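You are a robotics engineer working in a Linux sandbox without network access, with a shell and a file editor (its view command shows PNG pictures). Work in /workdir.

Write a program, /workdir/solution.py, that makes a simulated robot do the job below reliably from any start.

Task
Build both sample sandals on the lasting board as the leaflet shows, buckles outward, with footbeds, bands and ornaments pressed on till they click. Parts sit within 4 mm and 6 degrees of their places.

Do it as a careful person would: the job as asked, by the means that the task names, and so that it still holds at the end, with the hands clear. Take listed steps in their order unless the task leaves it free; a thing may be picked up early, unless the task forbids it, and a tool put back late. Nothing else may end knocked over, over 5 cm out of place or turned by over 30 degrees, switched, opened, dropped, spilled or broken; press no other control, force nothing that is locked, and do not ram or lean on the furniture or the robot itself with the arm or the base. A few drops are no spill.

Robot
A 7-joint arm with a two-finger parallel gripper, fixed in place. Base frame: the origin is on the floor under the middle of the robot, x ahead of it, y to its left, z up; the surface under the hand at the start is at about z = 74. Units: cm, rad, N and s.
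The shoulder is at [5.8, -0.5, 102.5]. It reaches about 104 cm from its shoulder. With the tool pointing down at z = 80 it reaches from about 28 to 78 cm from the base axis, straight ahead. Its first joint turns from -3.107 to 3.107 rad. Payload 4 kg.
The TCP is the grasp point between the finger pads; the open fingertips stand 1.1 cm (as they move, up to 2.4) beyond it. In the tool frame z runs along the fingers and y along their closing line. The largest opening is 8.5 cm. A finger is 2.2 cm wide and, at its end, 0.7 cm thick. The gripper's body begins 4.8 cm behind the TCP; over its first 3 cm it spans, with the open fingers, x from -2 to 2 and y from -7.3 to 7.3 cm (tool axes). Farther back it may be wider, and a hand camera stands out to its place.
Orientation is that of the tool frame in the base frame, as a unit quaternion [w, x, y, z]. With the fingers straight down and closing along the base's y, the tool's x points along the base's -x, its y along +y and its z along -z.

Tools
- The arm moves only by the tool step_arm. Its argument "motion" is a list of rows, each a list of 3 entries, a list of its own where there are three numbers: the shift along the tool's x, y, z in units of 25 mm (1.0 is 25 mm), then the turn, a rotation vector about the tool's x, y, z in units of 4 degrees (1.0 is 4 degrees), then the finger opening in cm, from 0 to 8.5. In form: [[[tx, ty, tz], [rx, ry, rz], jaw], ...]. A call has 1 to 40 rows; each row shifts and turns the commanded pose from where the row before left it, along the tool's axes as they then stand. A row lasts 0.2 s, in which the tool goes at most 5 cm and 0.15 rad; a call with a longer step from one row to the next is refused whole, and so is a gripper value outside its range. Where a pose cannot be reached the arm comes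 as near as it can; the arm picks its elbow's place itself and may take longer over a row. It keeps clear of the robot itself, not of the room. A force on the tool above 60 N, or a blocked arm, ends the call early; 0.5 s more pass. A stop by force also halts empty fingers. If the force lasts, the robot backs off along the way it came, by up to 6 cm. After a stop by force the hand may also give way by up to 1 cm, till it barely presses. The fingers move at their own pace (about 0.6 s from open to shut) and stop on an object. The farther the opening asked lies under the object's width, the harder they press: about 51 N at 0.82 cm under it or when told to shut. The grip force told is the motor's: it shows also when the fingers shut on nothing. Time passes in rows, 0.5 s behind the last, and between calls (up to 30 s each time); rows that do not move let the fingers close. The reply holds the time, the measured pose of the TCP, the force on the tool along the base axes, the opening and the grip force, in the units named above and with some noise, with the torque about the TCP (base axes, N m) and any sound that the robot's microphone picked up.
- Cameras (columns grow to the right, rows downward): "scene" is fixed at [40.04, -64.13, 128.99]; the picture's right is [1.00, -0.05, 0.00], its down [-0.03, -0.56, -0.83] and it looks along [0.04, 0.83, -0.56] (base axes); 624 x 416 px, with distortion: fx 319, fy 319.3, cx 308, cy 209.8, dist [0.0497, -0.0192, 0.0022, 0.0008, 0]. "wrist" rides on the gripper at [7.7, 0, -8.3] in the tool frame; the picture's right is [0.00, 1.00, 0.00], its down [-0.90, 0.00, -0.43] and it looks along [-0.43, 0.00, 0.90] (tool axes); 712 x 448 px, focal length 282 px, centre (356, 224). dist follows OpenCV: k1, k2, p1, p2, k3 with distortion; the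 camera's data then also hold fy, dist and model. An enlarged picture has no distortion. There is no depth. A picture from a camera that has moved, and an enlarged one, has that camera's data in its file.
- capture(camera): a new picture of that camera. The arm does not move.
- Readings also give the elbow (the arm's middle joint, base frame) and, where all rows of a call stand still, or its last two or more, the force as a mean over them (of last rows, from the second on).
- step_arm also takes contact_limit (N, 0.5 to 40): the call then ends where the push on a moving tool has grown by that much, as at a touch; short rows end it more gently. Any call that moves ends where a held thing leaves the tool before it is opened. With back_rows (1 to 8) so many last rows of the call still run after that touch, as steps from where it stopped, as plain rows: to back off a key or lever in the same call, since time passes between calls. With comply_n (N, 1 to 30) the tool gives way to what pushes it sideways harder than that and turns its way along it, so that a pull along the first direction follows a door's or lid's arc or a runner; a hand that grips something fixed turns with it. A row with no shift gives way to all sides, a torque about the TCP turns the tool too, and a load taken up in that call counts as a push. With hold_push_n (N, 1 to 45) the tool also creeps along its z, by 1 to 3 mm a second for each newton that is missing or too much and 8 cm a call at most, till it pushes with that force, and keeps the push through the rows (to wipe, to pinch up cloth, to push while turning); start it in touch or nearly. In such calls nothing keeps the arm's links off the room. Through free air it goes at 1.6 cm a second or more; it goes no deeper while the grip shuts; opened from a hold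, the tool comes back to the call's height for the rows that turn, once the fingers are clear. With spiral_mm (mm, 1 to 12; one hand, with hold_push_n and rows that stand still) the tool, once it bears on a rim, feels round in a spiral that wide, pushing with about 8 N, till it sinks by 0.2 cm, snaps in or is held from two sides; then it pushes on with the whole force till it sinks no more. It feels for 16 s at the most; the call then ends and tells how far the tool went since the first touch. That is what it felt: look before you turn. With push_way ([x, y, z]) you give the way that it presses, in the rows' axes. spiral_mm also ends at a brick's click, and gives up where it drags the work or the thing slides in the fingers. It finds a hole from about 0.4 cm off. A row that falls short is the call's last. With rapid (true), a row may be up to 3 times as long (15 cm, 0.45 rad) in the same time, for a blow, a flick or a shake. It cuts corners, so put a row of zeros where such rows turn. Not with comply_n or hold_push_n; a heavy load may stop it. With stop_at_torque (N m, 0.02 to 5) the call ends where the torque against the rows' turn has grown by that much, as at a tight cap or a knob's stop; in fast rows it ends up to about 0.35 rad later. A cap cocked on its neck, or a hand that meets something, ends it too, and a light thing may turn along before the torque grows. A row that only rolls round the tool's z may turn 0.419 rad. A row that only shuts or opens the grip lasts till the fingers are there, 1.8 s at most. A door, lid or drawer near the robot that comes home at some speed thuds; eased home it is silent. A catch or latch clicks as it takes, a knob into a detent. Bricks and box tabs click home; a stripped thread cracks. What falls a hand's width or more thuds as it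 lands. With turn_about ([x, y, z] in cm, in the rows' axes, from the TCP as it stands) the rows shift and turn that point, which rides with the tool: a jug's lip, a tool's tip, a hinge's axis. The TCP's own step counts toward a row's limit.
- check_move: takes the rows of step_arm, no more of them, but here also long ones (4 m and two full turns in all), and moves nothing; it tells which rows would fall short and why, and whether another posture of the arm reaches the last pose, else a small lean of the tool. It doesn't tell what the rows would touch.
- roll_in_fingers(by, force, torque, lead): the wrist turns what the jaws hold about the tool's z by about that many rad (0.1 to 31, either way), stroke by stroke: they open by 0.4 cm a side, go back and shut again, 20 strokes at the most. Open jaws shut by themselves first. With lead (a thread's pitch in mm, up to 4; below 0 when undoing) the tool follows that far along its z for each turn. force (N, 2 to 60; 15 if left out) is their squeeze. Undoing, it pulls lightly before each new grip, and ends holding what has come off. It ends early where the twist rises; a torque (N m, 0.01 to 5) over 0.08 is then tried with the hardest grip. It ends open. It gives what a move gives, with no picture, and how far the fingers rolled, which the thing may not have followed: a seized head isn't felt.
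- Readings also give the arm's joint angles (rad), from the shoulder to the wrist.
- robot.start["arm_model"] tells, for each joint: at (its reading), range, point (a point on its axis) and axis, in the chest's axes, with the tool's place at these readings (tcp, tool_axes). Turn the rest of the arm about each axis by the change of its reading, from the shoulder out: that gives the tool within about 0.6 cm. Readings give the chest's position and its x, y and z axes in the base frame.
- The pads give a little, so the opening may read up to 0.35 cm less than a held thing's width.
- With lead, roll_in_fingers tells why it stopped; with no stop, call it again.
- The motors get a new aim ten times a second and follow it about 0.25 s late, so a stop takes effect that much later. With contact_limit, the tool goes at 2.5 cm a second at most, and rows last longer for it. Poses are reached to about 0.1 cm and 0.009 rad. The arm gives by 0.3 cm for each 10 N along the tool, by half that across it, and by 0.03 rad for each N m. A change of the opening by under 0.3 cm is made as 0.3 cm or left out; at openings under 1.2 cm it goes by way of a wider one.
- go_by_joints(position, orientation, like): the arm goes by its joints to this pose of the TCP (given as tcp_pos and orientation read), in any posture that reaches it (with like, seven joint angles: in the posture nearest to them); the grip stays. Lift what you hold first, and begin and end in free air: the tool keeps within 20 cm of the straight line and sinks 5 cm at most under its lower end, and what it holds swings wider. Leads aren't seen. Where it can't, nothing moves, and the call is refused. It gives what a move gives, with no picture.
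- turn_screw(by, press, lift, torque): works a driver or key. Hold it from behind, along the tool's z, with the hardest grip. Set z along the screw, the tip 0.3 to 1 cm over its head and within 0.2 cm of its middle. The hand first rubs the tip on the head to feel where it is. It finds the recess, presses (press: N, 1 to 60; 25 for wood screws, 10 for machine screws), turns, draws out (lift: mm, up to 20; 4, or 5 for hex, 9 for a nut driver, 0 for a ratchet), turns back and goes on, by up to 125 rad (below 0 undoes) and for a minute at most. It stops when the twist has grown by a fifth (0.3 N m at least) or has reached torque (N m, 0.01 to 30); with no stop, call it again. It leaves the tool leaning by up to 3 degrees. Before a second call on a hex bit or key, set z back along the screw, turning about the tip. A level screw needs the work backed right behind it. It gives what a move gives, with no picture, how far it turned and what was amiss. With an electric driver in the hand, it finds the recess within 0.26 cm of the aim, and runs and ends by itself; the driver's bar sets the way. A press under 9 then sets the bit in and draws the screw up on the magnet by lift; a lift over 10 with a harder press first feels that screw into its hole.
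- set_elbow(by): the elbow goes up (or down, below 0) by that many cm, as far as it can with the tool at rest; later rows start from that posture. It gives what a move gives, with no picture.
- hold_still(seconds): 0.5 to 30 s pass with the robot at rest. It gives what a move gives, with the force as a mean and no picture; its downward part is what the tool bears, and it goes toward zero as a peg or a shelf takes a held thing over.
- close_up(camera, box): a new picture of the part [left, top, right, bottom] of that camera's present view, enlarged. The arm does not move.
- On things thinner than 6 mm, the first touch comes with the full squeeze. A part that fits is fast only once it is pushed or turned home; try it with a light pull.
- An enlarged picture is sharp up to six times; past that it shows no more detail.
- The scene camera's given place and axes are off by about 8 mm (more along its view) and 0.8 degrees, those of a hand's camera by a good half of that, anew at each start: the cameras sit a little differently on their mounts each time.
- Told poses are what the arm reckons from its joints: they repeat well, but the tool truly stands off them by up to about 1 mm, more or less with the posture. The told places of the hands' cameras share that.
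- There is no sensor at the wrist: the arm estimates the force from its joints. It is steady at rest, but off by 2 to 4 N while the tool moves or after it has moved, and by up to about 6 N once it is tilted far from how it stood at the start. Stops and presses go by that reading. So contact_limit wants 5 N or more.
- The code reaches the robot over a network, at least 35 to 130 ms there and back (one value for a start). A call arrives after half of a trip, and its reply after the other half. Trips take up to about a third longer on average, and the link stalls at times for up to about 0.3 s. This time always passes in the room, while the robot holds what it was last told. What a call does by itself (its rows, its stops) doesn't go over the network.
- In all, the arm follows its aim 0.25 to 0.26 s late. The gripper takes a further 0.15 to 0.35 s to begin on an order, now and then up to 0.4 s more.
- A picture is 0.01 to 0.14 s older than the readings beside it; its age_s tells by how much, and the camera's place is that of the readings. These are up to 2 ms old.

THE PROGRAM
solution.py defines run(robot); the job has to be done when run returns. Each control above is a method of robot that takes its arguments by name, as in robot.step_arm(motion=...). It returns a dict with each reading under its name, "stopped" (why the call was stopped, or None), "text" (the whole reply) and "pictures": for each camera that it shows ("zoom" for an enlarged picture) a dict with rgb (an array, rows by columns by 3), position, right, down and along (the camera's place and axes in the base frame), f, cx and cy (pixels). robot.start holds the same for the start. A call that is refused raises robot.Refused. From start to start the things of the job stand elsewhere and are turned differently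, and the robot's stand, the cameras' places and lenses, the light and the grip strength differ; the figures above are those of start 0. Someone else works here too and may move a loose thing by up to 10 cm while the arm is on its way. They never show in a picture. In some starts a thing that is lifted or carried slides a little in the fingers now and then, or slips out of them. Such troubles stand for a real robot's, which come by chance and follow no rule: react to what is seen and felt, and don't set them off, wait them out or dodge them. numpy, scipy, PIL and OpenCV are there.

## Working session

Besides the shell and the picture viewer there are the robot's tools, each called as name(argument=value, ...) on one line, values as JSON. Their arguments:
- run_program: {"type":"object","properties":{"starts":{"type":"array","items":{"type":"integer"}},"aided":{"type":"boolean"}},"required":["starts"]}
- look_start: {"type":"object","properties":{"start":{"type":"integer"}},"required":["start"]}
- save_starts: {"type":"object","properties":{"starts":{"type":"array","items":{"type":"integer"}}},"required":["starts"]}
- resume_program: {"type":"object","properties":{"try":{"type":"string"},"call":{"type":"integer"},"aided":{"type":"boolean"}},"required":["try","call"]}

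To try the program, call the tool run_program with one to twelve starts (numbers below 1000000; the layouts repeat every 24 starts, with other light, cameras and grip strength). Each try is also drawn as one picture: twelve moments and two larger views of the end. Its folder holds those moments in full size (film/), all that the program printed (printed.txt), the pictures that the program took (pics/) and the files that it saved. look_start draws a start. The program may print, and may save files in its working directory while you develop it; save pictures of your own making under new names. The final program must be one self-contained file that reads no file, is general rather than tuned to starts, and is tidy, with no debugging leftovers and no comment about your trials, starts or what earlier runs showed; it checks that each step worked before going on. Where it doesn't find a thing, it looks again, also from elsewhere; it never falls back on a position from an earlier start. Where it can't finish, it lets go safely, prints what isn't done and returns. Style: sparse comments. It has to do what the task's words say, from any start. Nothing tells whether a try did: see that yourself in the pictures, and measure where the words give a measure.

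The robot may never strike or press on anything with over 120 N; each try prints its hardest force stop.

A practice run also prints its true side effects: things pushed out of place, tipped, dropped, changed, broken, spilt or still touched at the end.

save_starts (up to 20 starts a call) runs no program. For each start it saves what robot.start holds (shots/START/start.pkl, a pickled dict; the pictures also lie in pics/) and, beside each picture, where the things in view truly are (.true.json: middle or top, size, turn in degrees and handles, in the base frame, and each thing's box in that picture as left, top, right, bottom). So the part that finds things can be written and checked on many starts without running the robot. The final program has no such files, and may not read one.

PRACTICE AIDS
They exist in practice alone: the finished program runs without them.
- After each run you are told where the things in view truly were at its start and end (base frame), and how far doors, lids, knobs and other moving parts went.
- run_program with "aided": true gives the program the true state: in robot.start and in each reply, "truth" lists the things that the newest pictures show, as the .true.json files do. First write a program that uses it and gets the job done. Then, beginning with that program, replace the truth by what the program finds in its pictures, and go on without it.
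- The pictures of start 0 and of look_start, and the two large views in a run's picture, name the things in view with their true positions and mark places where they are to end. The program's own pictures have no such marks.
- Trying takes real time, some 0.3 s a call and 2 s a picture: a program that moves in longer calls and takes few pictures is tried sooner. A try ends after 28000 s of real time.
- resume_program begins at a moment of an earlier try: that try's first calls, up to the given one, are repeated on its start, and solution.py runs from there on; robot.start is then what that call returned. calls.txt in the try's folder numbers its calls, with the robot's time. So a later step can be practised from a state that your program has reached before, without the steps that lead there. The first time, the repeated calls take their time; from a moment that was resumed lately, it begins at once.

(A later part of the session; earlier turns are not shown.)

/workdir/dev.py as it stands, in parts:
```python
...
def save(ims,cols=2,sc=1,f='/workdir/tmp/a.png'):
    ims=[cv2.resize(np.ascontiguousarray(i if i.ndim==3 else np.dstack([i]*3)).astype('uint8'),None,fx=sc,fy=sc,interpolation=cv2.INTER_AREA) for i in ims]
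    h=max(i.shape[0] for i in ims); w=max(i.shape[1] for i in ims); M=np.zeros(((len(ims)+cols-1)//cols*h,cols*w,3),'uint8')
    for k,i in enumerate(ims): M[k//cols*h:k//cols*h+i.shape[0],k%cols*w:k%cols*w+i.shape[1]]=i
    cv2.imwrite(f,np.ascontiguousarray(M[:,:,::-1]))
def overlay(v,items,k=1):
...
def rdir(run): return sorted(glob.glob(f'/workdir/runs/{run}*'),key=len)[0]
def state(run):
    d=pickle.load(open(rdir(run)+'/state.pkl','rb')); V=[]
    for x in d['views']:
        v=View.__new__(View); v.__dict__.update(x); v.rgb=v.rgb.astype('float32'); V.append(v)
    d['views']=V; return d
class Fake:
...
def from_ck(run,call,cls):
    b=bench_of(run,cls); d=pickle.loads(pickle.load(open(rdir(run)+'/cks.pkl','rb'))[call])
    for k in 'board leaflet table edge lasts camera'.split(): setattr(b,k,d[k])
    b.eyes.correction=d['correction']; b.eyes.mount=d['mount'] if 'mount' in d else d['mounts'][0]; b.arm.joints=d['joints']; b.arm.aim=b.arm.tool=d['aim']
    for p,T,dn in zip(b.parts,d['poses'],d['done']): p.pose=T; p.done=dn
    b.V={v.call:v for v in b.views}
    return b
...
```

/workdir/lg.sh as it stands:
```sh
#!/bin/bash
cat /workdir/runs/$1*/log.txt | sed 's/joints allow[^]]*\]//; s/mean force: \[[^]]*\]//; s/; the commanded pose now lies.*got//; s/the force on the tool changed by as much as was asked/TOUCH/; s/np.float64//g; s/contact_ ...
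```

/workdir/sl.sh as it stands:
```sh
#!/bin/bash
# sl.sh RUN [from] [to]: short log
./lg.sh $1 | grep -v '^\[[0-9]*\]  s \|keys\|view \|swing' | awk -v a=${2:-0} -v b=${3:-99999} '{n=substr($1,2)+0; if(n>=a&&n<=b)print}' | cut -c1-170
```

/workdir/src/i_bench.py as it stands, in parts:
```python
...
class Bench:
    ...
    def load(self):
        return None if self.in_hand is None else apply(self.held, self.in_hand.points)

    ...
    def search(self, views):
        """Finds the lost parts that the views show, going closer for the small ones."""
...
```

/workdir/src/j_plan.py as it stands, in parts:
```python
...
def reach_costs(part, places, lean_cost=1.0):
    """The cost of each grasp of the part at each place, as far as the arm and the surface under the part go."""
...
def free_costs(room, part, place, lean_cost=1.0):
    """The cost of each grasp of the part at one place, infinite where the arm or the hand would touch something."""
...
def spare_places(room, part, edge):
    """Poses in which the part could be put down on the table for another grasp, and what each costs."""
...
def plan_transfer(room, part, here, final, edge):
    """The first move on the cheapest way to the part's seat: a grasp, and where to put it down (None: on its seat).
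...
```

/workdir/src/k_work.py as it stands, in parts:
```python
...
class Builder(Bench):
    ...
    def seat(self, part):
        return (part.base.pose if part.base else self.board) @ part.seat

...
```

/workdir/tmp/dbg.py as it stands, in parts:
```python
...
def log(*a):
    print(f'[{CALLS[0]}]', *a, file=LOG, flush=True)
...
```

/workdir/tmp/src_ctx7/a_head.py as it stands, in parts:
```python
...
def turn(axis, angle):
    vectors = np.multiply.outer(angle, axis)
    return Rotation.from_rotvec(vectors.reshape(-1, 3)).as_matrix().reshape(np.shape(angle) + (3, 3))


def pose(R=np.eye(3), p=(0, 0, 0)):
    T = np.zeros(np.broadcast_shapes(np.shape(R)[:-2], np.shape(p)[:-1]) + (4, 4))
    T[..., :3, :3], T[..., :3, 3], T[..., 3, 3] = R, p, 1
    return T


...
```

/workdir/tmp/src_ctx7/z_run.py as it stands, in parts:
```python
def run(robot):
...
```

run_program(starts=[21,25,9,7,12,19], aided=true)

```text
start 21: the program ran to its end; ended at 3571 s after 1445 calls; force stops 0; side effects: none; picture: runs/034_start21/film.png
truly, at the start (base frame, cm): left outsole middle [73.8, -0.4, 75.1], turned 93.0 degrees; left midsole middle [71.8, 50.1, 74.5], turned 90.0 degrees; right outsole middle [73.0, 35.5, 75.1], turned 88.0 degrees; right midsole middle [72.1, -10.4, 74.5], turned 90.0 degrees; left footbed middle [80.5, -27.3, 74.5], turned -107.0 degrees; toe band middle [57.9, 1.8, 75.0], turned -70.0 degrees; flower ornament middle [55.3, 22.6, 74.5], turned 79.0 degrees; buckle band middle [48.4, 57.9, 75.0], turned 124.0 degrees; instep band middle [58.6, -25.4, 75.1], turned 119.0 degrees; concho ornament middle [55.4, 8.9, 74.5], turned 77.0 degrees; right footbed middle [73.2, 61.8, 74.5], turned -96.0 degrees; toe band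 middle [57.2, 37.4, 75.0], turned 69.0 degrees; flower ornament middle [55.7, 15.7, 74.5], turned 118.0 degrees; buckle band middle [52.9, -8.1, 75.0], turned -156.0 degrees; instep band middle [47.9, 48.8, 75.1], turned -50.0 degrees; concho ornament middle [55.5, 30.1, 74.5], turned 86.0 degrees
truly, at the end (base frame, cm): left outsole middle [72.1, 12.7, 76.7], turned 90.0 degrees; left midsole middle [72.1, 12.7, 76.9], turned 90.0 degrees; right outsole middle [72.2, 23.3, 76.7], turned 90.0 degrees; right midsole middle [72.2, 23.4, 76.9], turned 89.0 degrees; left footbed middle [72.1, 12.7, 78.0], turned 90.0 degrees; toe band middle [65.4, 13.0, 79.8], turned 90.0 degrees; flower ornament middle [55.7, 23.1, 74.5], turned 77.0 degrees; buckle band middle [69.3, 12.6, 80.1], turned 90.0 degrees; instep band middle [73.3, 12.5, 80.8], turned -90.0 degrees; concho ornament middle [73.3, 12.5, 83.8], turned -137.0 degrees; right footbed middle [72.2, 23.3, 78.0], turned 90.0 degrees; toe band middle [65.5, 23.1, 79.8], turned -90.0 degrees; flower ornament middle [55.7, 15.7, 74.5], turned 118.0 degrees; buckle band middle [69.4, 23.5, 80.1], turned 90.0 degrees; instep band middle [73.4, 23.5, 80.8], turned -90.0 degrees; concho ornament middle [56.0, 37.5, 74.5], turned 71.0 degrees
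right outsole: dropped on purpose
left midsole: dropped on purpose
left midsole: the arm stopped in row 5: the held thing left the tool; the commanded pose is now the measured one
right midsole: dropped on purpose
left footbed: dropped on purpose
left instep band: dropped on purpose
right instep band: dropped on purpose
right instep band: its base is not where it was
right instep band: the arm stopped in row 5: the held thing left the tool; the commanded pose is now the measured one
right instep band: its base is not where it was
right instep band: the fingers came down on something
right instep band: the fingers came down on something
right instep band: the fingers came down on something
right instep band: the fingers came down on something
right instep band: the fingers came down on something
right instep band: the fingers came down on something
right instep band: the fingers came down on something
right instep band: the fingers came down on something
right instep band: the fingers came down on something
right instep band: its base is not where it was
left buckle band: dropped on purpose
right buckle band: dropped on purpose
left toe band: dropped on purpose
right toe band: it lies otherwise than was thought
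left concho: dropped on purpose
right concho: dropped on purpose
solution.py:2186: RuntimeWarning: invalid value encountered in arccos
  return 'None' if T is None else f'({T[0,3]:.2f},{T[1,3]:.2f},{T[2,3]:.2f} y{np.degrees(heading(T[:,1])):.1f} t{np.degrees(np.arccos(min(1,T[2,2]))):.1f})'
Stopped: the right concho would not go on.
Not done: right concho, left flower, right flower.

start 25: the program did not end by itself; ended at 1083 s after 620 calls; force stops 0; side effects: sp instep r on the floor; picture: runs/034_start25/film.png
truly, at the start (base frame, cm): left outsole middle [68.3, -4.7, 75.1], turned 91.0 degrees; left midsole middle [70.6, 40.9, 74.5], turned -96.0 degrees; right outsole middle [70.0, 30.0, 75.1], turned 92.0 degrees; right midsole middle [66.8, -16.8, 74.5], turned 85.0 degrees; left footbed middle [71.2, -31.2, 74.5], turned 103.0 degrees; toe band middle [53.2, -3.9, 76.0], turned 121.0 degrees; flower ornament middle [39.5, 41.1, 74.5], turned -6.0 degrees; buckle band middle [51.2, 60.5, 75.0], turned -168.0 degrees; instep band middle [69.9, -38.0, 75.2], turned -172.0 degrees; concho ornament middle [41.5, -14.4, 74.5], turned 82.0 degrees; right footbed middle [75.6, 60.5, 74.5], turned 99.0 degrees; toe band middle [51.7, 45.7, 75.0], turned 84.0 degrees; flower ornament middle [50.0, 23.0, 74.5], turned 124.0 degrees; buckle band middle [48.5, -12.9, 75.0], turned -40.0 degrees; instep band middle [39.7, 52.0, 75.1], turned 145.0 degrees; concho ornament middle [53.6, 33.1, 74.5], turned 84.0 degrees
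truly, at the end (base frame, cm): left outsole middle [67.1, 7.8, 76.7], turned 90.0 degrees; left midsole middle [67.1, 7.8, 76.9], turned 90.0 degrees; right outsole middle [67.2, 18.3, 76.7], turned 90.0 degrees; right midsole middle [67.2, 18.3, 76.9], turned 90.0 degrees; left footbed middle [67.1, 7.8, 78.0], turned 90.0 degrees; toe band middle [53.2, -3.9, 76.0], turned 121.0 degrees; flower ornament middle [39.5, 41.1, 74.5], turned -6.0 degrees; buckle band middle [51.2, 60.5, 75.0], turned -168.0 degrees; instep band middle [68.3, 7.6, 80.8], turned 90.0 degrees; concho ornament middle [41.5, -14.4, 74.5], turned 82.0 degrees; right footbed middle [67.2, 18.3, 78.0], turned 90.0 degrees; toe band middle [51.7, 45.7, 75.0], turned 84.0 degrees; flower ornament middle [50.0, 23.0, 74.5], turned 124.0 degrees; buckle band middle [48.5, -12.9, 75.0], turned -40.0 degrees; concho ornament middle [53.6, 33.1, 74.5], turned 84.0 degrees; leaflet middle [36.6, 13.0, 87.3], turned 90.0 degrees
right outsole: dropped on purpose
right midsole: dropped on purpose
right instep band: the arm stopped in row 5: the held thing left the tool; the commanded pose is now the measured one
right instep band: dropped on purpose
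right instep band: it was not found
right instep band: it was not found
right instep band: it was not found
right instep band: it was not found
right instep band: it was not found
right instep band: it was not found
right instep band: it was not found
right instep band: it was not found
right instep band: it was not found

start 9: the program ran to its end; ended at 518 s after 221 calls; force stops 0; side effects: none; picture: runs/034_start9/film.png
truly, at the start (base frame, cm): left outsole middle [72.1, -5.2, 75.1], turned 92.0 degrees; left midsole middle [63.7, 41.6, 74.5], turned 94.0 degrees; right outsole middle [73.1, 30.9, 75.1], turned 93.0 degrees; right midsole middle [69.1, -15.8, 74.5], turned 86.0 degrees; left footbed middle [61.1, -39.5, 74.5], turned -97.0 degrees; toe band middle [53.8, -4.4, 75.0], turned -67.0 degrees; flower ornament middle [56.1, 28.9, 74.5], turned 77.0 degrees; buckle band middle [40.6, 46.9, 75.0], turned -95.0 degrees; instep band middle [73.5, -25.9, 75.1], turned -12.0 degrees; concho ornament middle [51.2, 2.4, 74.5], turned -94.0 degrees; right footbed middle [73.8, 60.8, 74.5], turned 30.0 degrees; toe band middle [48.3, 49.3, 75.0], turned -88.0 degrees; flower ornament middle [50.2, 18.9, 74.5], turned 112.0 degrees; buckle band middle [50.9, -13.8, 75.0], turned -174.0 degrees; instep band middle [50.4, 57.3, 75.1], turned 1.0 degrees; concho ornament middle [51.1, 33.3, 74.5], turned -172.0 degrees
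truly, at the end (base frame, cm): left outsole middle [66.3, 1.4, 76.7], turned 99.0 degrees; left midsole middle [63.7, 41.6, 74.5], turned 94.0 degrees; right outsole middle [75.4, 28.8, 75.1], turned 60.0 degrees; right midsole middle [69.1, -15.8, 74.5], turned 86.0 degrees; left footbed middle [61.1, -39.5, 74.5], turned -97.0 degrees; toe band middle [53.3, -5.8, 75.0], turned -61.0 degrees; flower ornament middle [56.1, 28.9, 74.5], turned 77.0 degrees; buckle band middle [40.6, 46.9, 75.0], turned -95.0 degrees; instep band middle [73.5, -25.9, 75.1], turned -12.0 degrees; concho ornament middle [51.2, 2.4, 74.5], turned -94.0 degrees; right footbed middle [73.8, 60.8, 74.5], turned 30.0 degrees; toe band middle [48.3, 49.3, 75.0], turned -88.0 degrees; flower ornament middle [50.2, 18.9, 74.5], turned 112.0 degrees; buckle band middle [50.9, -13.8, 75.0], turned -174.0 degrees; instep band middle [50.4, 57.3, 75.1], turned 1.0 degrees; concho ornament middle [51.1, 33.3, 74.5], turned -172.0 degrees
right outsole: it has slid in the fingers
right outsole: dropped on purpose
right outsole: it lies otherwise than was thought
right outsole: it lies otherwise than was thought
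right outsole: it lies otherwise than was thought
right outsole: it lies otherwise than was thought
right outsole: it lies otherwise than was thought
right outsole: it lies otherwise than was thought
right outsole: it lies otherwise than was thought
right outsole: it lies otherwise than was thought
right outsole: it lies otherwise than was thought
right outsole: it lies otherwise than was thought
right outsole: it lies otherwise than was thought
right outsole: it lies otherwise than was thought
right outsole: it lies otherwise than was thought
right outsole: it lies otherwise than was thought
Stopped: the right outsole would not go on.
Not done: right outsole, left midsole, right midsole, left footbed, right footbed, left instep band, right instep band, left buckle band, right buckle band, left toe band, right toe band, left concho, right concho, left flower, right flower.

start 7: the program did not end by itself; ended at 1986 s after 970 calls; force stops 0; side effects: sp instep l on the floor; picture: runs/034_start7/film.png
truly, at the start (base frame, cm): left outsole middle [73.4, 1.5, 75.1], turned 92.0 degrees; left midsole middle [66.6, 48.7, 74.5], turned 91.0 degrees; right outsole middle [68.0, 35.5, 75.1], turned 88.0 degrees; right midsole middle [72.0, -9.5, 74.5], turned 84.0 degrees; left footbed middle [62.4, -19.8, 74.5], turned 88.0 degrees; toe band middle [52.4, 0.5, 76.0], turned 98.0 degrees; flower ornament middle [49.7, 22.3, 74.5], turned 73.0 degrees; buckle band middle [49.9, 46.2, 75.0], turned -82.0 degrees; instep band middle [55.5, -32.7, 75.1], turned 143.0 degrees; concho ornament middle [49.8, 16.6, 74.5], turned 160.0 degrees; right footbed middle [67.8, 58.2, 74.5], turned 90.0 degrees; toe band middle [53.0, 35.2, 75.0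], turned 63.0 degrees; flower ornament middle [53.7, -10.1, 74.5], turned 123.0 degrees; buckle band middle [72.2, -30.3, 75.0], turned 79.0 degrees; instep band middle [63.9, 70.3, 75.1], turned 95.0 degrees; concho ornament middle [49.8, 27.0, 74.5], turned 90.0 degrees
truly, at the end (base frame, cm): left outsole middle [66.9, 12.8, 76.7], turned 90.0 degrees; left midsole middle [66.9, 12.8, 76.9], turned 90.0 degrees; right outsole middle [67.1, 23.1, 76.7], turned 90.0 degrees; right midsole middle [67.1, 23.1, 76.9], turned 90.0 degrees; left footbed middle [66.9, 12.8, 78.0], turned 91.0 degrees; toe band middle [52.4, 0.5, 76.0], turned 98.0 degrees; flower ornament middle [49.7, 22.3, 74.5], turned 73.0 degrees; buckle band middle [49.9, 46.2, 75.0], turned -82.0 degrees; instep band middle [19.5, -53.4, 1.1], turned -165.0 degrees; concho ornament middle [49.8, 16.6, 74.5], turned 160.0 degrees; right footbed middle [67.1, 23.1, 78.0], turned 90.0 degrees; toe band middle [53.0, 35.2, 75.0], turned 63.0 degrees; flower ornament middle [53.7, -10.1, 74.5], turned 123.0 degrees; buckle band middle [72.2, -30.3, 75.0], turned 79.0 degrees; instep band middle [63.9, 70.3, 75.1], turned 95.0 degrees; concho ornament middle [49.8, 27.0, 74.5], turned 90.0 degrees
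left outsole: dropped on purpose
right outsole: dropped on purpose
left midsole: the arm stopped in row 5: the held thing left the tool; the commanded pose is now the measured one
left midsole: dropped on purpose
right midsole: dropped on purpose
left instep band: dropped on purpose
left instep band: it was not found
left instep band: it was not found
left instep band: it was not found
left instep band: it was not found
left instep band: it was not found
left instep band: it was not found
left instep band: it was not found
left instep band: it was not found
left instep band: it was not found
left instep band: it was not found
left instep band: it was not found
left instep band: it was not found
left instep band: it was not found
left instep band: it was not found
left instep band: it was not found
left instep band: it was not found
left instep band: it was not found
Stopped: the left instep band would not go on.
Not done: left instep band, right instep band, left buckle band, right buckle band, left toe band, right toe band, left concho, right concho, left flower, right flower.

start 12: the program ran to its end; ended at 2607 s after 1049 calls; force stops 0; side effects: none; picture: runs/034_start12/film.png
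truly, at the start (base frame, cm): left outsole middle [61.8, 6.6, 75.1], turned 91.0 degrees; left midsole middle [62.5, 51.5, 74.5], turned 89.0 degrees; right outsole middle [64.5, 40.7, 75.1], turned 85.0 degrees; right midsole middle [63.8, -3.8, 74.5], turned 85.0 degrees; left footbed middle [66.3, -22.1, 74.5], turned -118.0 degrees; toe band middle [47.5, 6.3, 76.0], turned 89.0 degrees; flower ornament middle [45.1, 26.0, 74.5], turned 103.0 degrees; buckle band middle [44.9, 55.4, 75.0], turned -60.0 degrees; instep band middle [46.5, -3.6, 75.1], turned -142.0 degrees; concho ornament middle [46.9, 39.6, 74.5], turned -87.0 degrees; right footbed middle [64.5, 61.9, 74.5], turned 87.0 degrees; toe band middle [46.1, 47.2, 75.0], turned -4.0 degrees; flower ornament middle [45.2, 13.7, 74.5], turned 53.0 degrees; buckle band middle [38.9, -3.3, 75.0], turned -90.0 degrees; instep band middle [58.9, 74.2, 75.1], turned 10.0 degrees; concho ornament middle [46.2, 34.9, 74.5], turned 77.0 degrees
truly, at the end (base frame, cm): left outsole middle [62.0, 17.8, 76.7], turned 89.0 degrees; left midsole middle [62.0, 17.8, 76.9], turned 89.0 degrees; right outsole middle [62.2, 28.3, 76.7], turned 90.0 degrees; right midsole middle [62.1, 28.3, 76.9], turned 89.0 degrees; left footbed middle [62.0, 17.8, 78.0], turned 89.0 degrees; toe band middle [55.4, 18.1, 79.8], turned 89.0 degrees; flower ornament middle [55.4, 18.1, 81.8], turned -1.0 degrees; buckle band middle [59.2, 17.7, 80.1], turned 89.0 degrees; instep band middle [63.2, 17.6, 80.8], turned -91.0 degrees; concho ornament middle [63.2, 17.6, 83.8], turned 171.0 degrees; right footbed middle [62.2, 28.3, 78.0], turned 89.0 degrees; toe band middle [55.5, 28.2, 79.8], turned 90.0 degrees; flower ornament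 middle [55.5, 28.2, 81.8], turned 44.0 degrees; buckle band middle [59.4, 28.5, 80.1], turned 89.0 degrees; instep band middle [63.4, 28.5, 80.8], turned 89.0 degrees; concho ornament middle [63.4, 28.5, 83.8], turned -178.0 degrees
left outsole: dropped on purpose
right outsole: dropped on purpose
left midsole: the arm stopped in row 5: the held thing left the tool; the commanded pose is now the measured one
right midsole: the arm stopped on its way: the held thing left the tool; the commanded pose is now the measured one
right midsole: dropped on purpose
right footbed: the arm stopped in row 5: the held thing left the tool; the commanded pose is now the measured one
left instep band: dropped on purpose
left buckle band: dropped on purpose
right buckle band: dropped on purpose
left toe band: dropped on purpose
right toe band: the arm stopped in row 5: the held thing left the tool; the commanded pose is now the measured one
right toe band: the arm stopped on its way: the held thing left the tool; the commanded pose is now the measured one
left concho: dropped on purpose
right concho: dropped on purpose
left flower: dropped on purpose
Both sandals are built.

start 19: the simulator could not run this start; take another
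```

```bash
cd /workdir; python3 seq.py 034 | cut -c1-1100; tail -5 runs/034_start25/printed.txt; ls runs/034_start25 runs/034_start19; tail -3 runs/034_start25/log.txt | cut -c1-200; tail -3 runs/034_start25/calls.txt | cut -c1-200
```

```text
034_start12 lout@42:pX(z75.7 t22 0.94)pt. | rout@80:pX(z75.9 t0 0.97)pt. | lmid@118:p!SLIP@125 (z74.0 t0 1.0)pt. | rmid@153:p!SLIP@161 (z75.2 t18 0.96)pX(z77.7 t4 0.99)pt. | rfoo@230:Dp!SLIP@250 (z74.0 t0 0.99)ptP. | lins@282:pX(z77.0 t107 0.99)HptP. | rins@348:pwdptP. | lbuc@383:pX(z78.5 t173 0.96)H(z78.4 t172 0.96)H(z78.4 t174 0.96)H(z78.5 t174 0.96)pdptP. | rbuc@514:pwdpX(z80.4 t174 0.8)H(z80.4 t174 0.93)H(z80.4 t174 0.96)H(z80.4 t174 0.94)H(z80.3 t173 0.99)pdptP. | rtoe@744:p!SLIP@752 p!SLIP@766 ptgP. | lcon@797:pX(z75.1 t97 0.65)H(z75.2 t92 0.74)HptP. | rcon@888:pXfffff(z75.1 t80 0.63)ptP.
034_start19 lout@37:pX(z75.7 t23 0.86)pt. | rmid@108:pX(z74.2 t0 0.9)pt. | lins@204:pX(z75.1 t89 0.88)pdptP. | rins@265:pXpwdptP. | rbuc@403:pX(z75.0 t90 0.84)ptP. | ltoe@449:pX(z77.8 t138 0.89)H(z77.9 t140 0.91)H(z77.8 t140 0.89)H(z77.7 t140 0.89)H(z77.7 t144 0.93)H(z77.8 t146 0.84)H(z77.7 t146 0.87)HpwdptP. | rtoe@647:pdpX(z77.5 t150 0.91)pdptP. | lcon@726:pX
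034_start21 rout@55:pX(z74.2 t0 0.85)Dpt. | lmid@105:pX(z74.2 t0 0.99)p!SLIP@134 (z74.2 t0 0.98)pt. | rmid@162:pX(z77.5 t20 0.92)pt. | lfoo@200:DDDpX(z76.7 t21 0.95)pdptP. | lins@345:pXpwdptP. | rins@396:pXpwdp!BASE@444 p!SLIP@463 p!BASE@482 p!DOWN@502 p!DOWN@516 p!DOWN@530 p!DOWN@544 p!DOWN@558 p!DOWN@572 p!DOWN@586 p!DOWN@600 p!DOWN@614 pwdp!BASE@648 ptP. | lbuc@682:pX(z79.5 t90 0.92)pdptP. | rbuc@743:H(z78.5 t165 0.69)pXpdptPU.. | ltoe@848:pX(z76.9 t90 0.92)pdptPU.. | rtoe@925:pwdp!OTHER@944 ptgP. | lcon@970:pX(z76.0 t1 0.8)ptgFPUtgF. | rcon@1033:pXfff(z75.0 t176 0.71)H(z74.9 t175 0.69)H(z75.0 t177 0.74)H(z75.0 t174 0.69)H(z74.9 t177 0.71)H(z75.0 t177 0.7)H(z74.9 t176 0.73)H(z74.9 t178 0.68)H(z74.7 t174 0.7)H(z75.0 t176 0.74)H(z75.1 t176 0.7)H(z74.9 t176 0.75)H(z75.0 t177 0.72)H(z74.7 t176 0.67)H(z75.1 t177 0.73)H(z75.0 t177 0.69)H(z75.0 t177 0.76)H
034_start25 rout@54:pX(z74.1 t0 0.96)Dpt. | rmid@121:pX(z77.5 t1 0.87)pt. | rfoo@183:DptP.. | rins@255:p!SLIP@264 pX!NF@301 !NF@338 !NF@375 !NF@416 !NF@453 !NF@491 !NF@529 !NF@566 !NF@603 
034_start7 lout@38:pX(z75.4 t12 0.8)pt. | rout@76:pX(z75.9 t30 0.94)H(z76.1 t31 0.95)H(z75.9 t30 0.96)pt. | lmid@156:p!SLIP@163 (z74.0 t0 1.0)pX(z77.3 t18 0.93)pt. | rmid@213:pX(z75.1 t17 0.96)pt. | lins@306:pX!NF@339 !NF@376 !NF@415 !NF@454 !NF@494 !NF@533 !NF@573 !NF@614 !NF@654 !NF@693 !NF@732 !NF@772 !NF@810 !NF@851 !NF@890 !NF@930 !NF@969 
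034_start9 rout@53:p!SLID@62 (z74.1 t0 0.94)pXf(z76.9 t174 0.76)H!OTHER@111 H!OTHER@115 H!OTHER@121 H!OTHER@124 H!OTHER@130 H!OTHER@133 H!OTHER@137 H!OTHER@143 H!OTHER@146 H!OTHER@150 H!OTHER@156 H!OTHER@159 H!OTHER@165 H!OTHER@168 HffD(z74.1 t0 0.98)
right instep band: it was not found
right instep band: it was not found
right instep band: it was not found
right instep band: it was not found
right instep band: it was not found
runs/034_start19:
cks.pkl
log.txt
pics
printed.txt
solution.py

runs/034_start25:
calls.txt
cks.pkl
film
film.png
log.txt
pics
printed.txt
solution.py
[617]     swing [-0.21, 0.3, 0.01, 1.88, -0.0, 0.96, -1.61] -> [0.33, 0.5, 0.0, 1.35, 0.55, 1.24, -1.55] [61.2, 3.0, 104.1]
[619] view 211
[619]     swing [0.33, 0.5, 0.0, 1.35, 0.55, 1.24, -1.54] -> [0.14, 0.46, 0.0, 1.69, 0.21, 0.99, -1.57] [51.8, 1.3, 92.7]
618 1080.4 s go_by_joints
619 1080.5 s close_up
620 1083.1 s go_by_joints
```

```bash
cd /workdir && ./sl.sh 034_start21 428 520 | grep -v "CHECKP\|peaks" | cut -c1-130 | head -40; free -g | head -2; nproc
```

```text
[432] advance right instep band (72.64,38.00,75.10 y90.0 t90.0) direct 2.17 here 0.08 final 0.02
[432] pick [1.46 0.   3.11] width 4.7 lean 40.0
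[436] sight (72.64,38.00,75.10 y90.0 t90.0) (72.64,37.55,75.10 y86.6 t90.0) 0.92
[440] hover [-4.7 -0.  -0. ]
[440] go_by_joints REFUSED it found no way there; nothing moved
[441] go_by_joints REFUSED it found no way there; nothing moved
[444] in hand 0 [-0.07 -0.03 0.04 | 0.2 0.0 -0.5] 0.95
[444] base (71.99,23.41,77.46 y89.8 t0.3) [0.48 0.09 0.05 | 0.0 -0.0 0.1] 0.35
[444] TROUBLE its base is not where it was
[445] go_by_joints REFUSED it found no way there; nothing moved
[445] go_by_joints REFUSED it found no way there; nothing moved
[456] identify right instep band (72.40,37.57,75.10 y87.2 t90.0) 0.97
[456] advance right instep band (72.40,37.57,75.10 y87.2 t90.0) direct 2.17 here 0.08 final 0.02
[456] pick [1.46 0.   3.11] width 4.7 lean -40.0
[459] sight (72.40,37.57,75.10 y87.2 t90.0) (72.63,37.50,75.11 y87.4 t90.0) 0.93
[463] TROUBLE the arm stopped in row 5: the held thing left the tool; the commanded pose is now the measured one
[469] identify None None 0
[471] identify right instep band (78.13,36.66,75.10 y79.9 t90.0) 0.93
[471] identify None None 0
[471] advance right instep band (78.13,36.66,75.10 y79.9 t90.0) direct 2.37 here 0.48 final 0.02
[471] pick [1.46 0.   3.11] width 4.7 lean 40.0
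[474] sight (78.13,36.66,75.10 y79.9 t90.0) (78.25,36.66,75.10 y79.9 t90.0) 0.93
[478] hover [-4.7  0.  -0. ]
[478] go_by_joints REFUSED it found no way there; nothing moved
[479] go_by_joints REFUSED it found no way there; nothing moved
[482] in hand 2 [0.34 -0.06 0.29 | -0.3 0.2 0.3] 0.94
[482] base (71.99,23.41,77.46 y89.8 t0.3) [0.48 0.06 0.03 | 0.0 -0.0 0.2] 0.37
[482] TROUBLE its base is not where it was
[483] go_by_joints REFUSED it found no way there; nothing moved
[483] go_by_joints REFUSED it found no way there; nothing moved
[494] identify right buckle band (70.69,31.11,74.00 y-163.6 t0.0) 0.46
[496] identify right instep band (78.48,36.59,75.10 y79.4 t90.0) 0.93
[496] advance right instep band (78.48,36.59,75.10 y79.4 t90.0) direct 2.37 here 0.48 final 0.02
[496] pick [1.46 0.   3.11] width 4.7 lean -40.0
[499] sight (78.48,36.59,75.10 y79.4 t90.0) (78.68,36.56,75.10 y79.6 t90.0) 0.93
[502] TROUBLE the fingers came down on something
[508] identify right buckle band (70.79,31.13,74.00 y-163.1 t0.0) 0.62
[510] identify right instep band (78.48,36.69,75.10 y79.6 t90.0) 0.96
[510] identify right instep band (78.83,36.24,75.10 y76.8 t90.0) 0.48
[510] advance right instep band (78.48,36.69,75.10 y79.6 t90.0) direct 2.57 here 0.68 final 0.02
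               total        used        free      shared  buff/cache   available
Mem:               3           0           3           0           0           3
2
```

```bash
cd /workdir && cat > tmp/t3.py <<'EOF'
exec(open('/workdir/dev.py').read())
b=from_ck('034_start21',432,Builder)
ims=[overlay(b.V[444],[(b.parts[5].shape,b.parts[5].pose)]),overlay(b.V[499],[(b.parts[9].shape,b.parts[9].pose)]),overlay(b.V[508],[]),overlay(b.V[510],[])]
print(b.parts[9].pose[:3,3])
save(ims,2,.8)
EOF
python3 tmp/t3.py
```

```text
[ 53.802 -10.03   75.   ]
```

View /workdir/tmp/a.png

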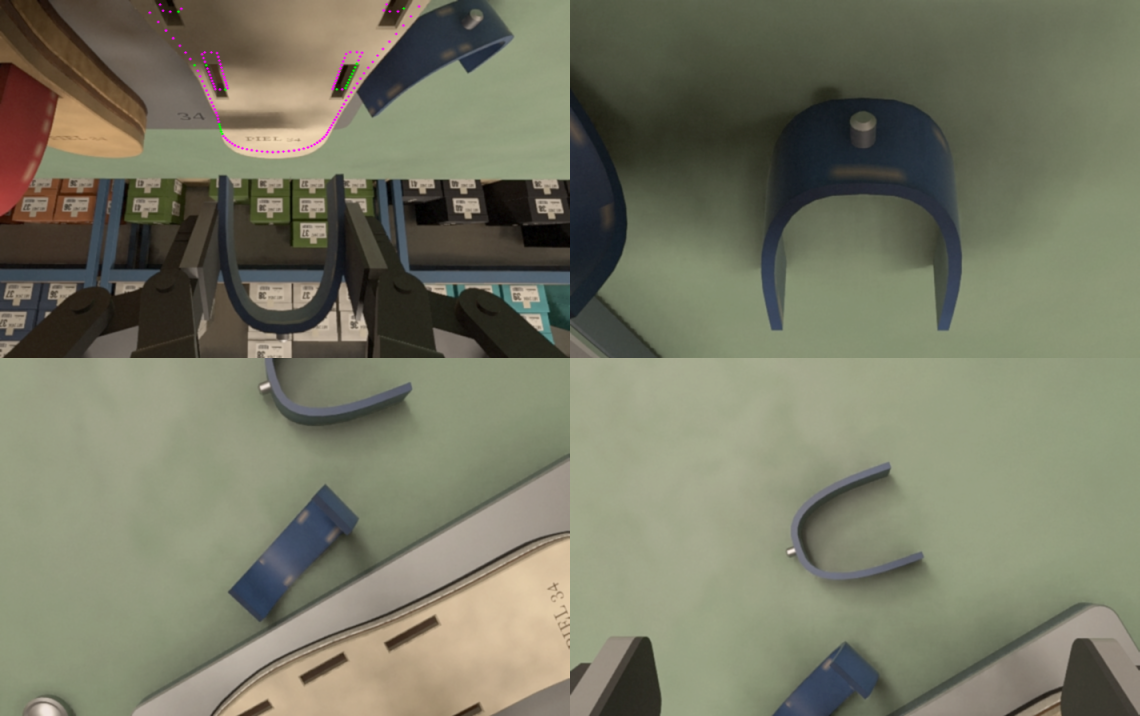

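```bash
cd /workdir && ./sl.sh 034_start21 1060 1140 | grep -E "advance|study r" | cut -c1-130 | head -6; cat > tmp/t3.py <<'EOF'
exec(open('/workdir/dev.py').read())
import re
def light(run,call,cls=Builder):
    b=cls(Fake(int(run.split('start')[1]))); d=pickle.loads(pickle.load(open(rdir(run)+'/cks.pkl','rb'))[call])
    for k in 'board leaflet table edge lasts camera'.split(): setattr(b,k,d[k])
    b.eyes.correction,b.eyes.mount,b.arm.joints=d['correction'],d['mount'],d['joints']; b.arm.aim=b.arm.tool=d['aim']
    for p,T,dn in zip(b.parts,d['poses'],d['done']): p.pose=T; p.done=dn
    return b
ck=[c for c in pickle.load(open(rdir('034_start21')+'/cks.pkl','rb')) if c>1100][0]
b=light('034_start21',ck); part=b.parts[13]
part.pose=pose(turn(X,np.radians(176)),(56,34,74.95))
room=b.room(part); final = free_costs(room, part, b.seat(part), 2.0)[part.twins].min(0); here = free_costs(room, part, part.pose)
print(np.isfinite(here).sum(),np.isfinite(final).sum())
t=time.time(); print(plan_transfer(room,part,here,final,b.edge),time.time()-t)
places,extra=spare_places(room,part,b.edge); there=reach_costs(part,places)[:,part.twins].min(1); e=np.abs(places[:,2,2])<.5; o=places[:,2,2]<-.5
print(e.sum(),o.sum(),np.isfinite(there[o].min(0)+there[e].min(0)).sum(),np.isfinite(there[e].min(0)+final).sum(),np.isfinite(there[o].min(0)+here).sum(), (np.isfinite(there[e]+there[o].min(0)).any(1)&np.isfinite(there[e]+final).any(1)).sum())
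EOF
/usr/bin/time -f %MkB python3 tmp/t3.py
```

```text
[1065] study right concho [61.45, 20.67, 75.0] [1059, 1061, 1063, 1065] (60.65,21.76,77.61 y98.9 t90.9) 0.32
[1073] study right concho [62.12, 19.5, 75.0] [1067, 1069, 1071, 1073] (61.92,20.67,77.31 y140.8 t88.1) 0.25
[1081] study right concho [57.87, 39.17, 75.0] [1075, 1077, 1079, 1081] (57.95,39.19,75.00 y179.0 t176.0) 0.71
[1081] advance right concho (57.95,39.19,75.00 y179.0 t176.0) direct inf here 0.02 final 0.11
[1102] study right concho [54.91, 36.89, 75.0] [1096, 1098, 1100, 1102] (54.91,36.86,74.94 y15.6 t174.7) 0.69
[1102] advance right concho (54.91,36.86,74.94 y15.6 t174.7) direct inf here 0.02 final 0.11bash: /usr/bin/time: No such file or directory
```

```bash
cd /workdir && cat >> dev.py <<'EOF'
def light(run,call,cls=None):
    b=(cls or Builder)(Fake(int(run.split('start')[1]))); d=pickle.loads(pickle.load(open(rdir(run)+'/cks.pkl','rb'))[call])
    for k in 'board leaflet table edge lasts camera'.split(): setattr(b,k,d[k])
    b.eyes.correction,b.eyes.mount,b.arm.joints=d['correction'],d['mount'],d['joints']; b.arm.aim=b.arm.tool=d['aim']
    for p,T,dn in zip(b.parts,d['poses'],d['done']): p.pose=T; p.done=dn
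    return b
def peak():
    import resource; return resource.getrusage(resource.RUSAGE_SELF).ru_maxrss//1000
EOF
echo "print(peak())" >> tmp/t3.py; python3 tmp/t3.py
```

```text
65 384
(None, None) 0.7380201816558838
240 240 0 0 64 0
304
```

```bash
cd /workdir && ./sl.sh 034_start9 76 125 | grep -v "CHECKP" | cut -c1-150 | head -16; cat > tmp/t3.py <<'EOF'
exec(open('/workdir/dev.py').read())
d=state('034_start9'); V={v.call:v for v in d['views']}; ks=[k for k in V if 80<k<112]; print(ks)
save([overlay(V[k],[]) for k in ks[:1]+ks[1:5:2]+ks[5::2]][:6],3,.55)
EOF
python3 tmp/t3.py
```

```text
[78] fallen ((1.0), (0.94), (1.37)) ((1.0), (0.94), (1.33)) ((1.0), (0.81), (1.13)) ((0.99), (0.65), (0.92)) ((0.87), (0.4), (0.55))
[78] study right outsole [71.17, 31.46, 75.0] [72, 74, 76, 78] (72.66,31.27,74.07 y85.5 t0.2) 0.94
[78] advance right outsole (72.66,31.27,74.07 y85.5 t0.2) direct 1.26 here 0.6 final 0.48
[78] pick [2.58 0.2  2.39] width 5.59 lean 14.0
[81] sight (72.66,31.27,74.07 y85.5 t0.2) (72.67,31.26,74.08 y85.4 t0.2) 0.93
[88] DROPPED right outsole (73.97,26.21,87.08 y77.8 t20.7)
[88] TROUBLE dropped on purpose
[92] peaks ([73.3, 25.9], 0.33) ([69.5, 7.6], 0.26)
[100] fallen ((1.0), (0.32), (0.42)) ((0.17), (0.15), (0.26)) ((0.5), (0.15), (0.23)) ((0.38), (0.14), (0.21)) ((-0.29), (0.13), (0.14))
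[100] study right outsole [73.2, 26.01, 75.0] [94, 96, 98, 100] (75.99,24.58,75.83 y67.2 t0.1) 0.32
[108] fallen ((-0.99), (0.76), (0.76)) ((1.0), (0.38), (0.57)) ((1.0), (0.5), (0.5)) ((1.0), (0.36), (0.5)) ((1.0), (0.5), (0.5))
[108] study right outsole [69.7, 6.26, 75.0] [102, 104, 106, 108] (66.08,1.41,76.94 y-79.4 t174.0) 0.76
[108] advance right outsole (66.08,1.41,76.94 y-79.4 t174.0) direct inf here inf final 0.68
[108] shove (73.61,9.24,79.82 y-135.0 t177.0) [-0.  -5.5  0. ]
[111] sight (66.08,1.41,76.94 y-79.4 t174.0) (66.59,1.47,76.94 y-81.0 t174.0) 0.67
[111] TROUBLE it lies otherwise than was thought
[81, 92, 94, 96, 98, 100, 102, 104, 106, 108, 111]
```

View /workdir/tmp/a.png

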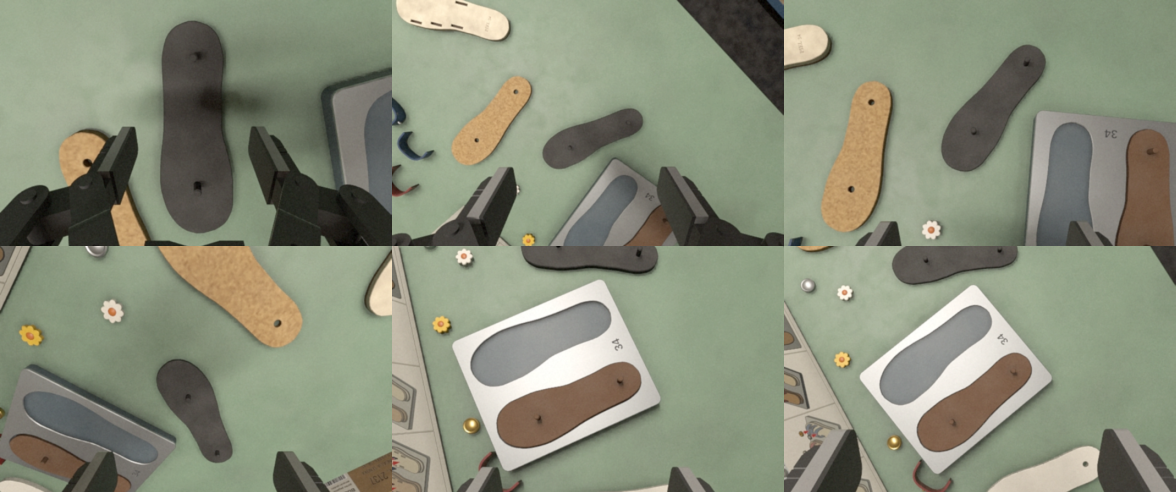

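```bash
cd /workdir && ./lg.sh 034_start9 | awk '{n=substr($1,2)+0; if(n>=50&&n<=90)print}' | grep -v "swing\|view\|fallen\|peaks" | cut -c1-150 | head -48; cat > tmp/t3.py <<'EOF'
exec(open('/workdir/dev.py').read())
b=from_ck('034_start9',53,Builder); ks=[k for k in b.V if 44<k<82]; print(ks)
save([overlay(b.V[k],[(b.board_shape,b.board)]) for k in ks][:9],3,.55)
EOF
python3 tmp/t3.py
```

```text
[50]  s 7 {'cl': 6} [69.56, 7.56, 78.12] F [-0.9, 0.6, 1.7] gap 4.96 16.4 stopped in row 7: TOUCH
[50] touched [0.05 0.02 0.15]
[51]  s 3  [69.55, 7.56, 78.1] F [-0.7, 0.5, 1.3] gap 6.99 0.0   
[52]  s 4  [69.44, 7.6, 84.63] F [0.0, 0.1, -1.8] gap 6.99 0.0  
[53] inspect [-0.02 -0.01 -0.05 | -0.0 0.0 0.2] 0.88
[53] miss 0.05 0.05 False
[53] CHECKPOINT left outsole
[53] advance right outsole (73.06,30.90,74.00 y93.3 t0.0) direct 1.26 here 0.6 final 0.48
[53] pick [2.58 0.2  2.39] width 5.59 lean 14.0
[54]  s 3  [69.46, 7.6, 84.61] F [0.2, 0.0, -1.1] gap 6.99 0.0   
[56] sight (73.06,30.90,74.00 y93.3 t0.0) (72.97,30.85,74.00 y93.4 t0.0) 0.91
[57]  s 1  [75.51, 31.21, 81.92] F [-0.9, 1.1, 0.4] gap 6.99 0.1  
[58]  s 14 {'cl': 6} [75.45, 31.23, 76.34] F [-1.2, 1.4, -0.9] gap 6.99 0.1  
[59]  s 3  [75.49, 31.24, 76.56] F [-2.3, 0.3, 1.2] gap 4.96 16.2   
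[60]  s 5  [75.4, 31.24, 82.91] F [-1.1, 0.7, -1.0] gap 4.93 16.4  
[60] hover [ 1.1  7.5 -3.1]
[62] in hand 12 [-0.37 -0.06 -0.13 | -3.0 4.0 11.1] 0.49
[62] TROUBLE it has slid in the fingers
[63]  s 2  [69.53, 10.83, 84.66] F [-0.8, 0.3, -0.6] gap 5.31 28.5  
[63] CHECKPOINT right outsole
[65]  s 15 {'cl': 6} [75.44, 31.23, 76.8] F [-1.7, 0.4, -0.7] gap 5.25 25.5 stopped in row 15: TOUCH
[66]  s 3  [75.44, 31.22, 76.78] F [-1.4, 0.7, -1.6] gap 7.05 0.1   
[67]  s 4  [75.45, 31.23, 83.36] F [-1.1, 0.1, 1.0] gap 7.05 0.0  
[68]  s 3  [75.44, 31.22, 83.25] F [-0.4, -0.3, 1.6] gap 8.53 0.1   
[78] study right outsole [71.17, 31.46, 75.0] [72, 74, 76, 78] (72.66,31.27,74.07 y85.5 t0.2) 0.94
[78] CHECKPOINT study
[78] advance right outsole (72.66,31.27,74.07 y85.5 t0.2) direct 1.26 here 0.6 final 0.48
[78] pick [2.58 0.2  2.39] width 5.59 lean 14.0
[79]  s 3  [71.15, 20.57, 96.97] F [-1.5, 2.1, -1.0] gap 7.05 0.1   
[81] sight (72.66,31.27,74.07 y85.5 t0.2) (72.67,31.26,74.08 y85.4 t0.2) 0.93
[82]  s 1  [75.26, 31.31, 82.01] F [0.8, 2.4, -1.0] gap 7.05 0.1  
[83]  s 14 {'cl': 6} [75.2, 31.25, 76.49] F [-0.6, 2.6, 1.2] gap 7.05 0.0  
[84]  s 3  [75.2, 31.3, 76.62] F [-1.2, 2.4, 3.3] gap 4.96 16.0   
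[85]  s 5  [75.15, 31.24, 82.95] F [-1.9, -1.0, -0.7] gap 4.93 15.3  
[87]  s 5  [75.99, 26.8, 89.97] F [-0.8, -0.3, 2.2] gap 6.21 0.1  
[88]  s 3  [75.99, 26.82, 89.98] F [-0.9, -0.3, 2.2] gap 6.99 0.1   
[88] DROPPED right outsole (73.97,26.21,87.08 y77.8 t20.7)
[88] TROUBLE dropped on purpose
[89]  s 2  [75.97, 26.79, 92.92] F [-1.0, -0.6, 1.1] gap 6.99 0.0  
[89] CHECKPOINT right outsole
[90]  s 3  [75.96, 26.79, 92.96] F [-0.6, -0.3, 1.3] gap 8.47 0.0   
[46, 53, 56, 62, 70, 72, 74, 76, 78, 81]
```

View /workdir/tmp/a.png

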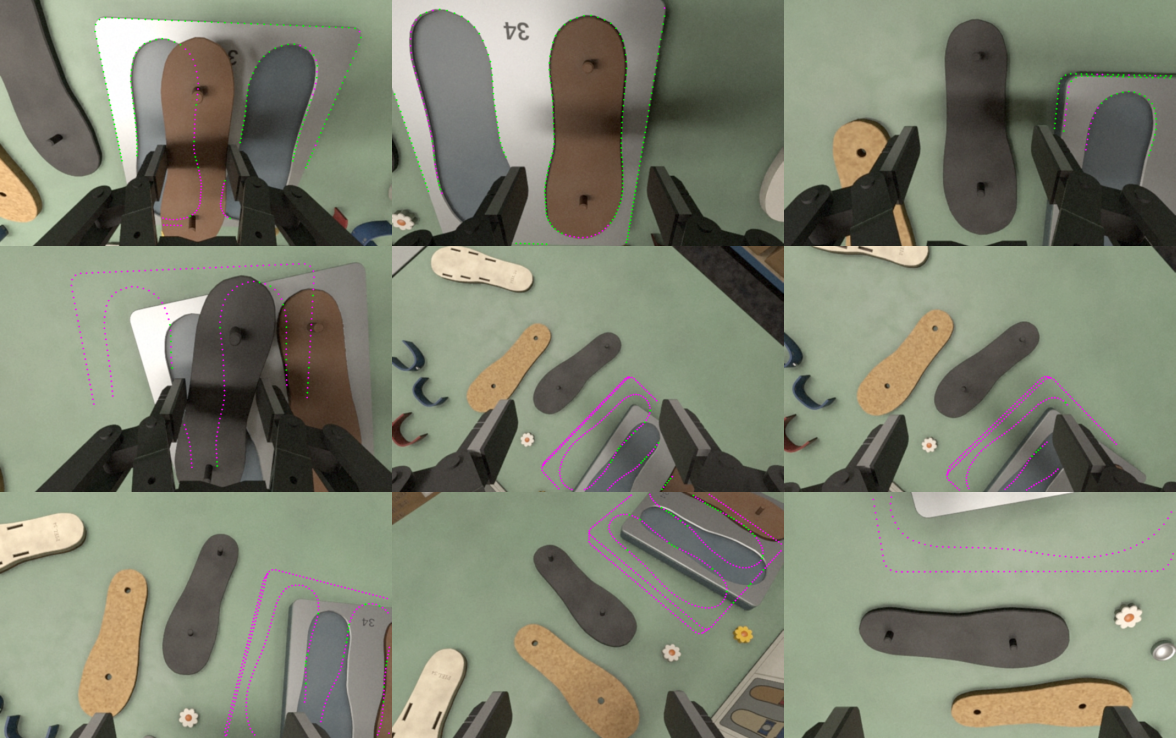

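```bash
cd /workdir && python3 - <<'EOF'
import glob,re,collections,numpy as np
D=collections.defaultdict(list); B=[]
for run in sorted(glob.glob('runs/02[3-7]*')+glob.glob('runs/03[1-4]*')):
    kind=None
    for l in open(run+'/log.txt'):
        m=re.search(r'advance \w+ (\w+)',l)
        if m: kind=m[1]
        m=re.search(r'in hand (\d+) \[(.*)\] ([\d.]+)',l)
        if m:
            v=[float(x) for x in m[2].replace('|','').split()]; D[kind].append(v+[float(m[3])])
        m=re.search(r'base \(.*\) \[(.*)\] ([\d.]+)',l)
        if m:
            v=[float(x) for x in m[1].replace('|','').split()]
            if np.hypot(v[0],v[1])>.4 or float(m[2])<.55: B.append((run[5:],l.split()[0],kind,v[:3],m[2]))
for k,v in D.items():
    v=np.array(v); print(k,len(v),'swing',np.percentile(np.abs(v[:,4]),[50,90,97,100]).round(1),'weak',(v[:,6]<.65).sum())
print(B)
EOF
```

```text
buckle 91 swing [ 0.1  0.5  4.9 21.2] weak 0
outsole 98 swing [ 0.4  4.3 22.8 38.7] weak 13
midsole 61 swing [0.1 0.4 2.7 3.9] weak 1
footbed 69 swing [0.2 0.5 1.5 2.6] weak 0
instep 86 swing [ 0.2  0.4 23.7 26.3] weak 0
toe 85 swing [ 0.2  0.5  6.1 28.3] weak 1
concho 44 swing [ 0.2  0.6  3.2 32.8] weak 0
flower 40 swing [0.2 0.4 0.6 1.1] weak 0
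[('023_start1', '[184]', 'footbed', [-0.0, -0.02, 0.0], '0.48'), ('023_start1', '[207]', 'instep', [-0.04, 0.02, -0.01], '0.52'), ('023_start1', '[246]', 'instep', [-0.02, 0.01, -0.0], '0.49'), ('023_start2', '[189]', 'instep', [-0.05, -0.02, -0.01], '0.36'), ('023_start2', '[211]', 'instep', [-0.1, 0.04, -0.02], '0.43'), ('023_start2', '[233]', 'instep', [-0.11, 0.01, -0.02], '0.37'), ('023_start2', '[256]', 'instep', [-0.06, 0.03, -0.01], '0.36'), ('023_start2', '[279]', 'instep', [-0.05, 0.1, -0.04], '0.4'), ('023_start2', '[302]', 'instep', [-0.06, 0.04, -0.0], '0.37'), ('023_start2', '[325]', 'instep', [-0.11, 0.08, -0.04], '0.42'), ('023_start2', '[348]', 'instep', [-0.1, 0.09, -0.03], '0.46'), ('023_start4', '[188]', 'instep', [-0.03, 0.11, -0.03], '0.46'), ('023_start4', '[240]', 'instep', [0.46, 0.2, 0.01], '0.37'), ('023_start4', '[263]', 'instep', [-0.05, -0.27, 0.01], '0.29'), ('023_start4', '[285]', 'instep', [0.38, 0.2, 0.01], '0.34'), ('023_start4', '[307]', 'instep', [0.07, -0.26, 0.02], '0.27'), ('023_start4', '[329]', 'instep', [0.51, 0.2, 0.01], '0.39'), ('023_start4', '[352]', 'instep', [0.17, 0.22, 0.0], '0.32'), ('023_start4', '[374]', 'instep', [0.45, 0.2, -0.0], '0.38'), ('023_start4', '[397]', 'instep', [0.46, 0.23, 0.0], '0.39'), ('023_start4', '[420]', 'instep', [0.49, 0.23, 0.01], '0.4'), ('023_start4', '[443]', 'instep', [0.48, 0.21, 0.01], '0.38'), ('023_start4', '[466]', 'instep', [0.39, 0.23, 0.01], '0.34'), ('023_start4', '[489]', 'instep', [0.51, 0.19, 0.01], '0.39'), ('026_start31', '[379]', 'concho', [-0.45, -0.08, -0.05], '0.97'), ('026_start31', '[416]', 'flower', [0.48, 0.11, -0.01], '0.93'), ('027_start18', '[461]', 'concho', [-0.51, -0.04, -0.01], '0.94'), ('027_start21', '[265]', 'footbed', [-0.12, 0.0, 0.0], '0.24'), ('027_start28',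 '[370]', 'buckle', [-0.38, -0.27, -0.01], '0.94'), ('027_start46', '[193]', 'footbed', [0.07, -0.38, -0.02], '0.42'), ('027_start46', '[237]', 'footbed', [-0.01, -0.05, 0.01], '0.24'), ('031_start21', '[379]', 'instep', [0.33, -0.05, 0.09], '0.36'), ('034_start21', '[444]', 'instep', [0.48, 0.09, 0.05], '0.35'), ('034_start21', '[482]', 'instep', [0.48, 0.06, 0.03], '0.37'), ('034_start21', '[648]', 'instep', [0.45, 0.02, 0.06], '0.35')]
```

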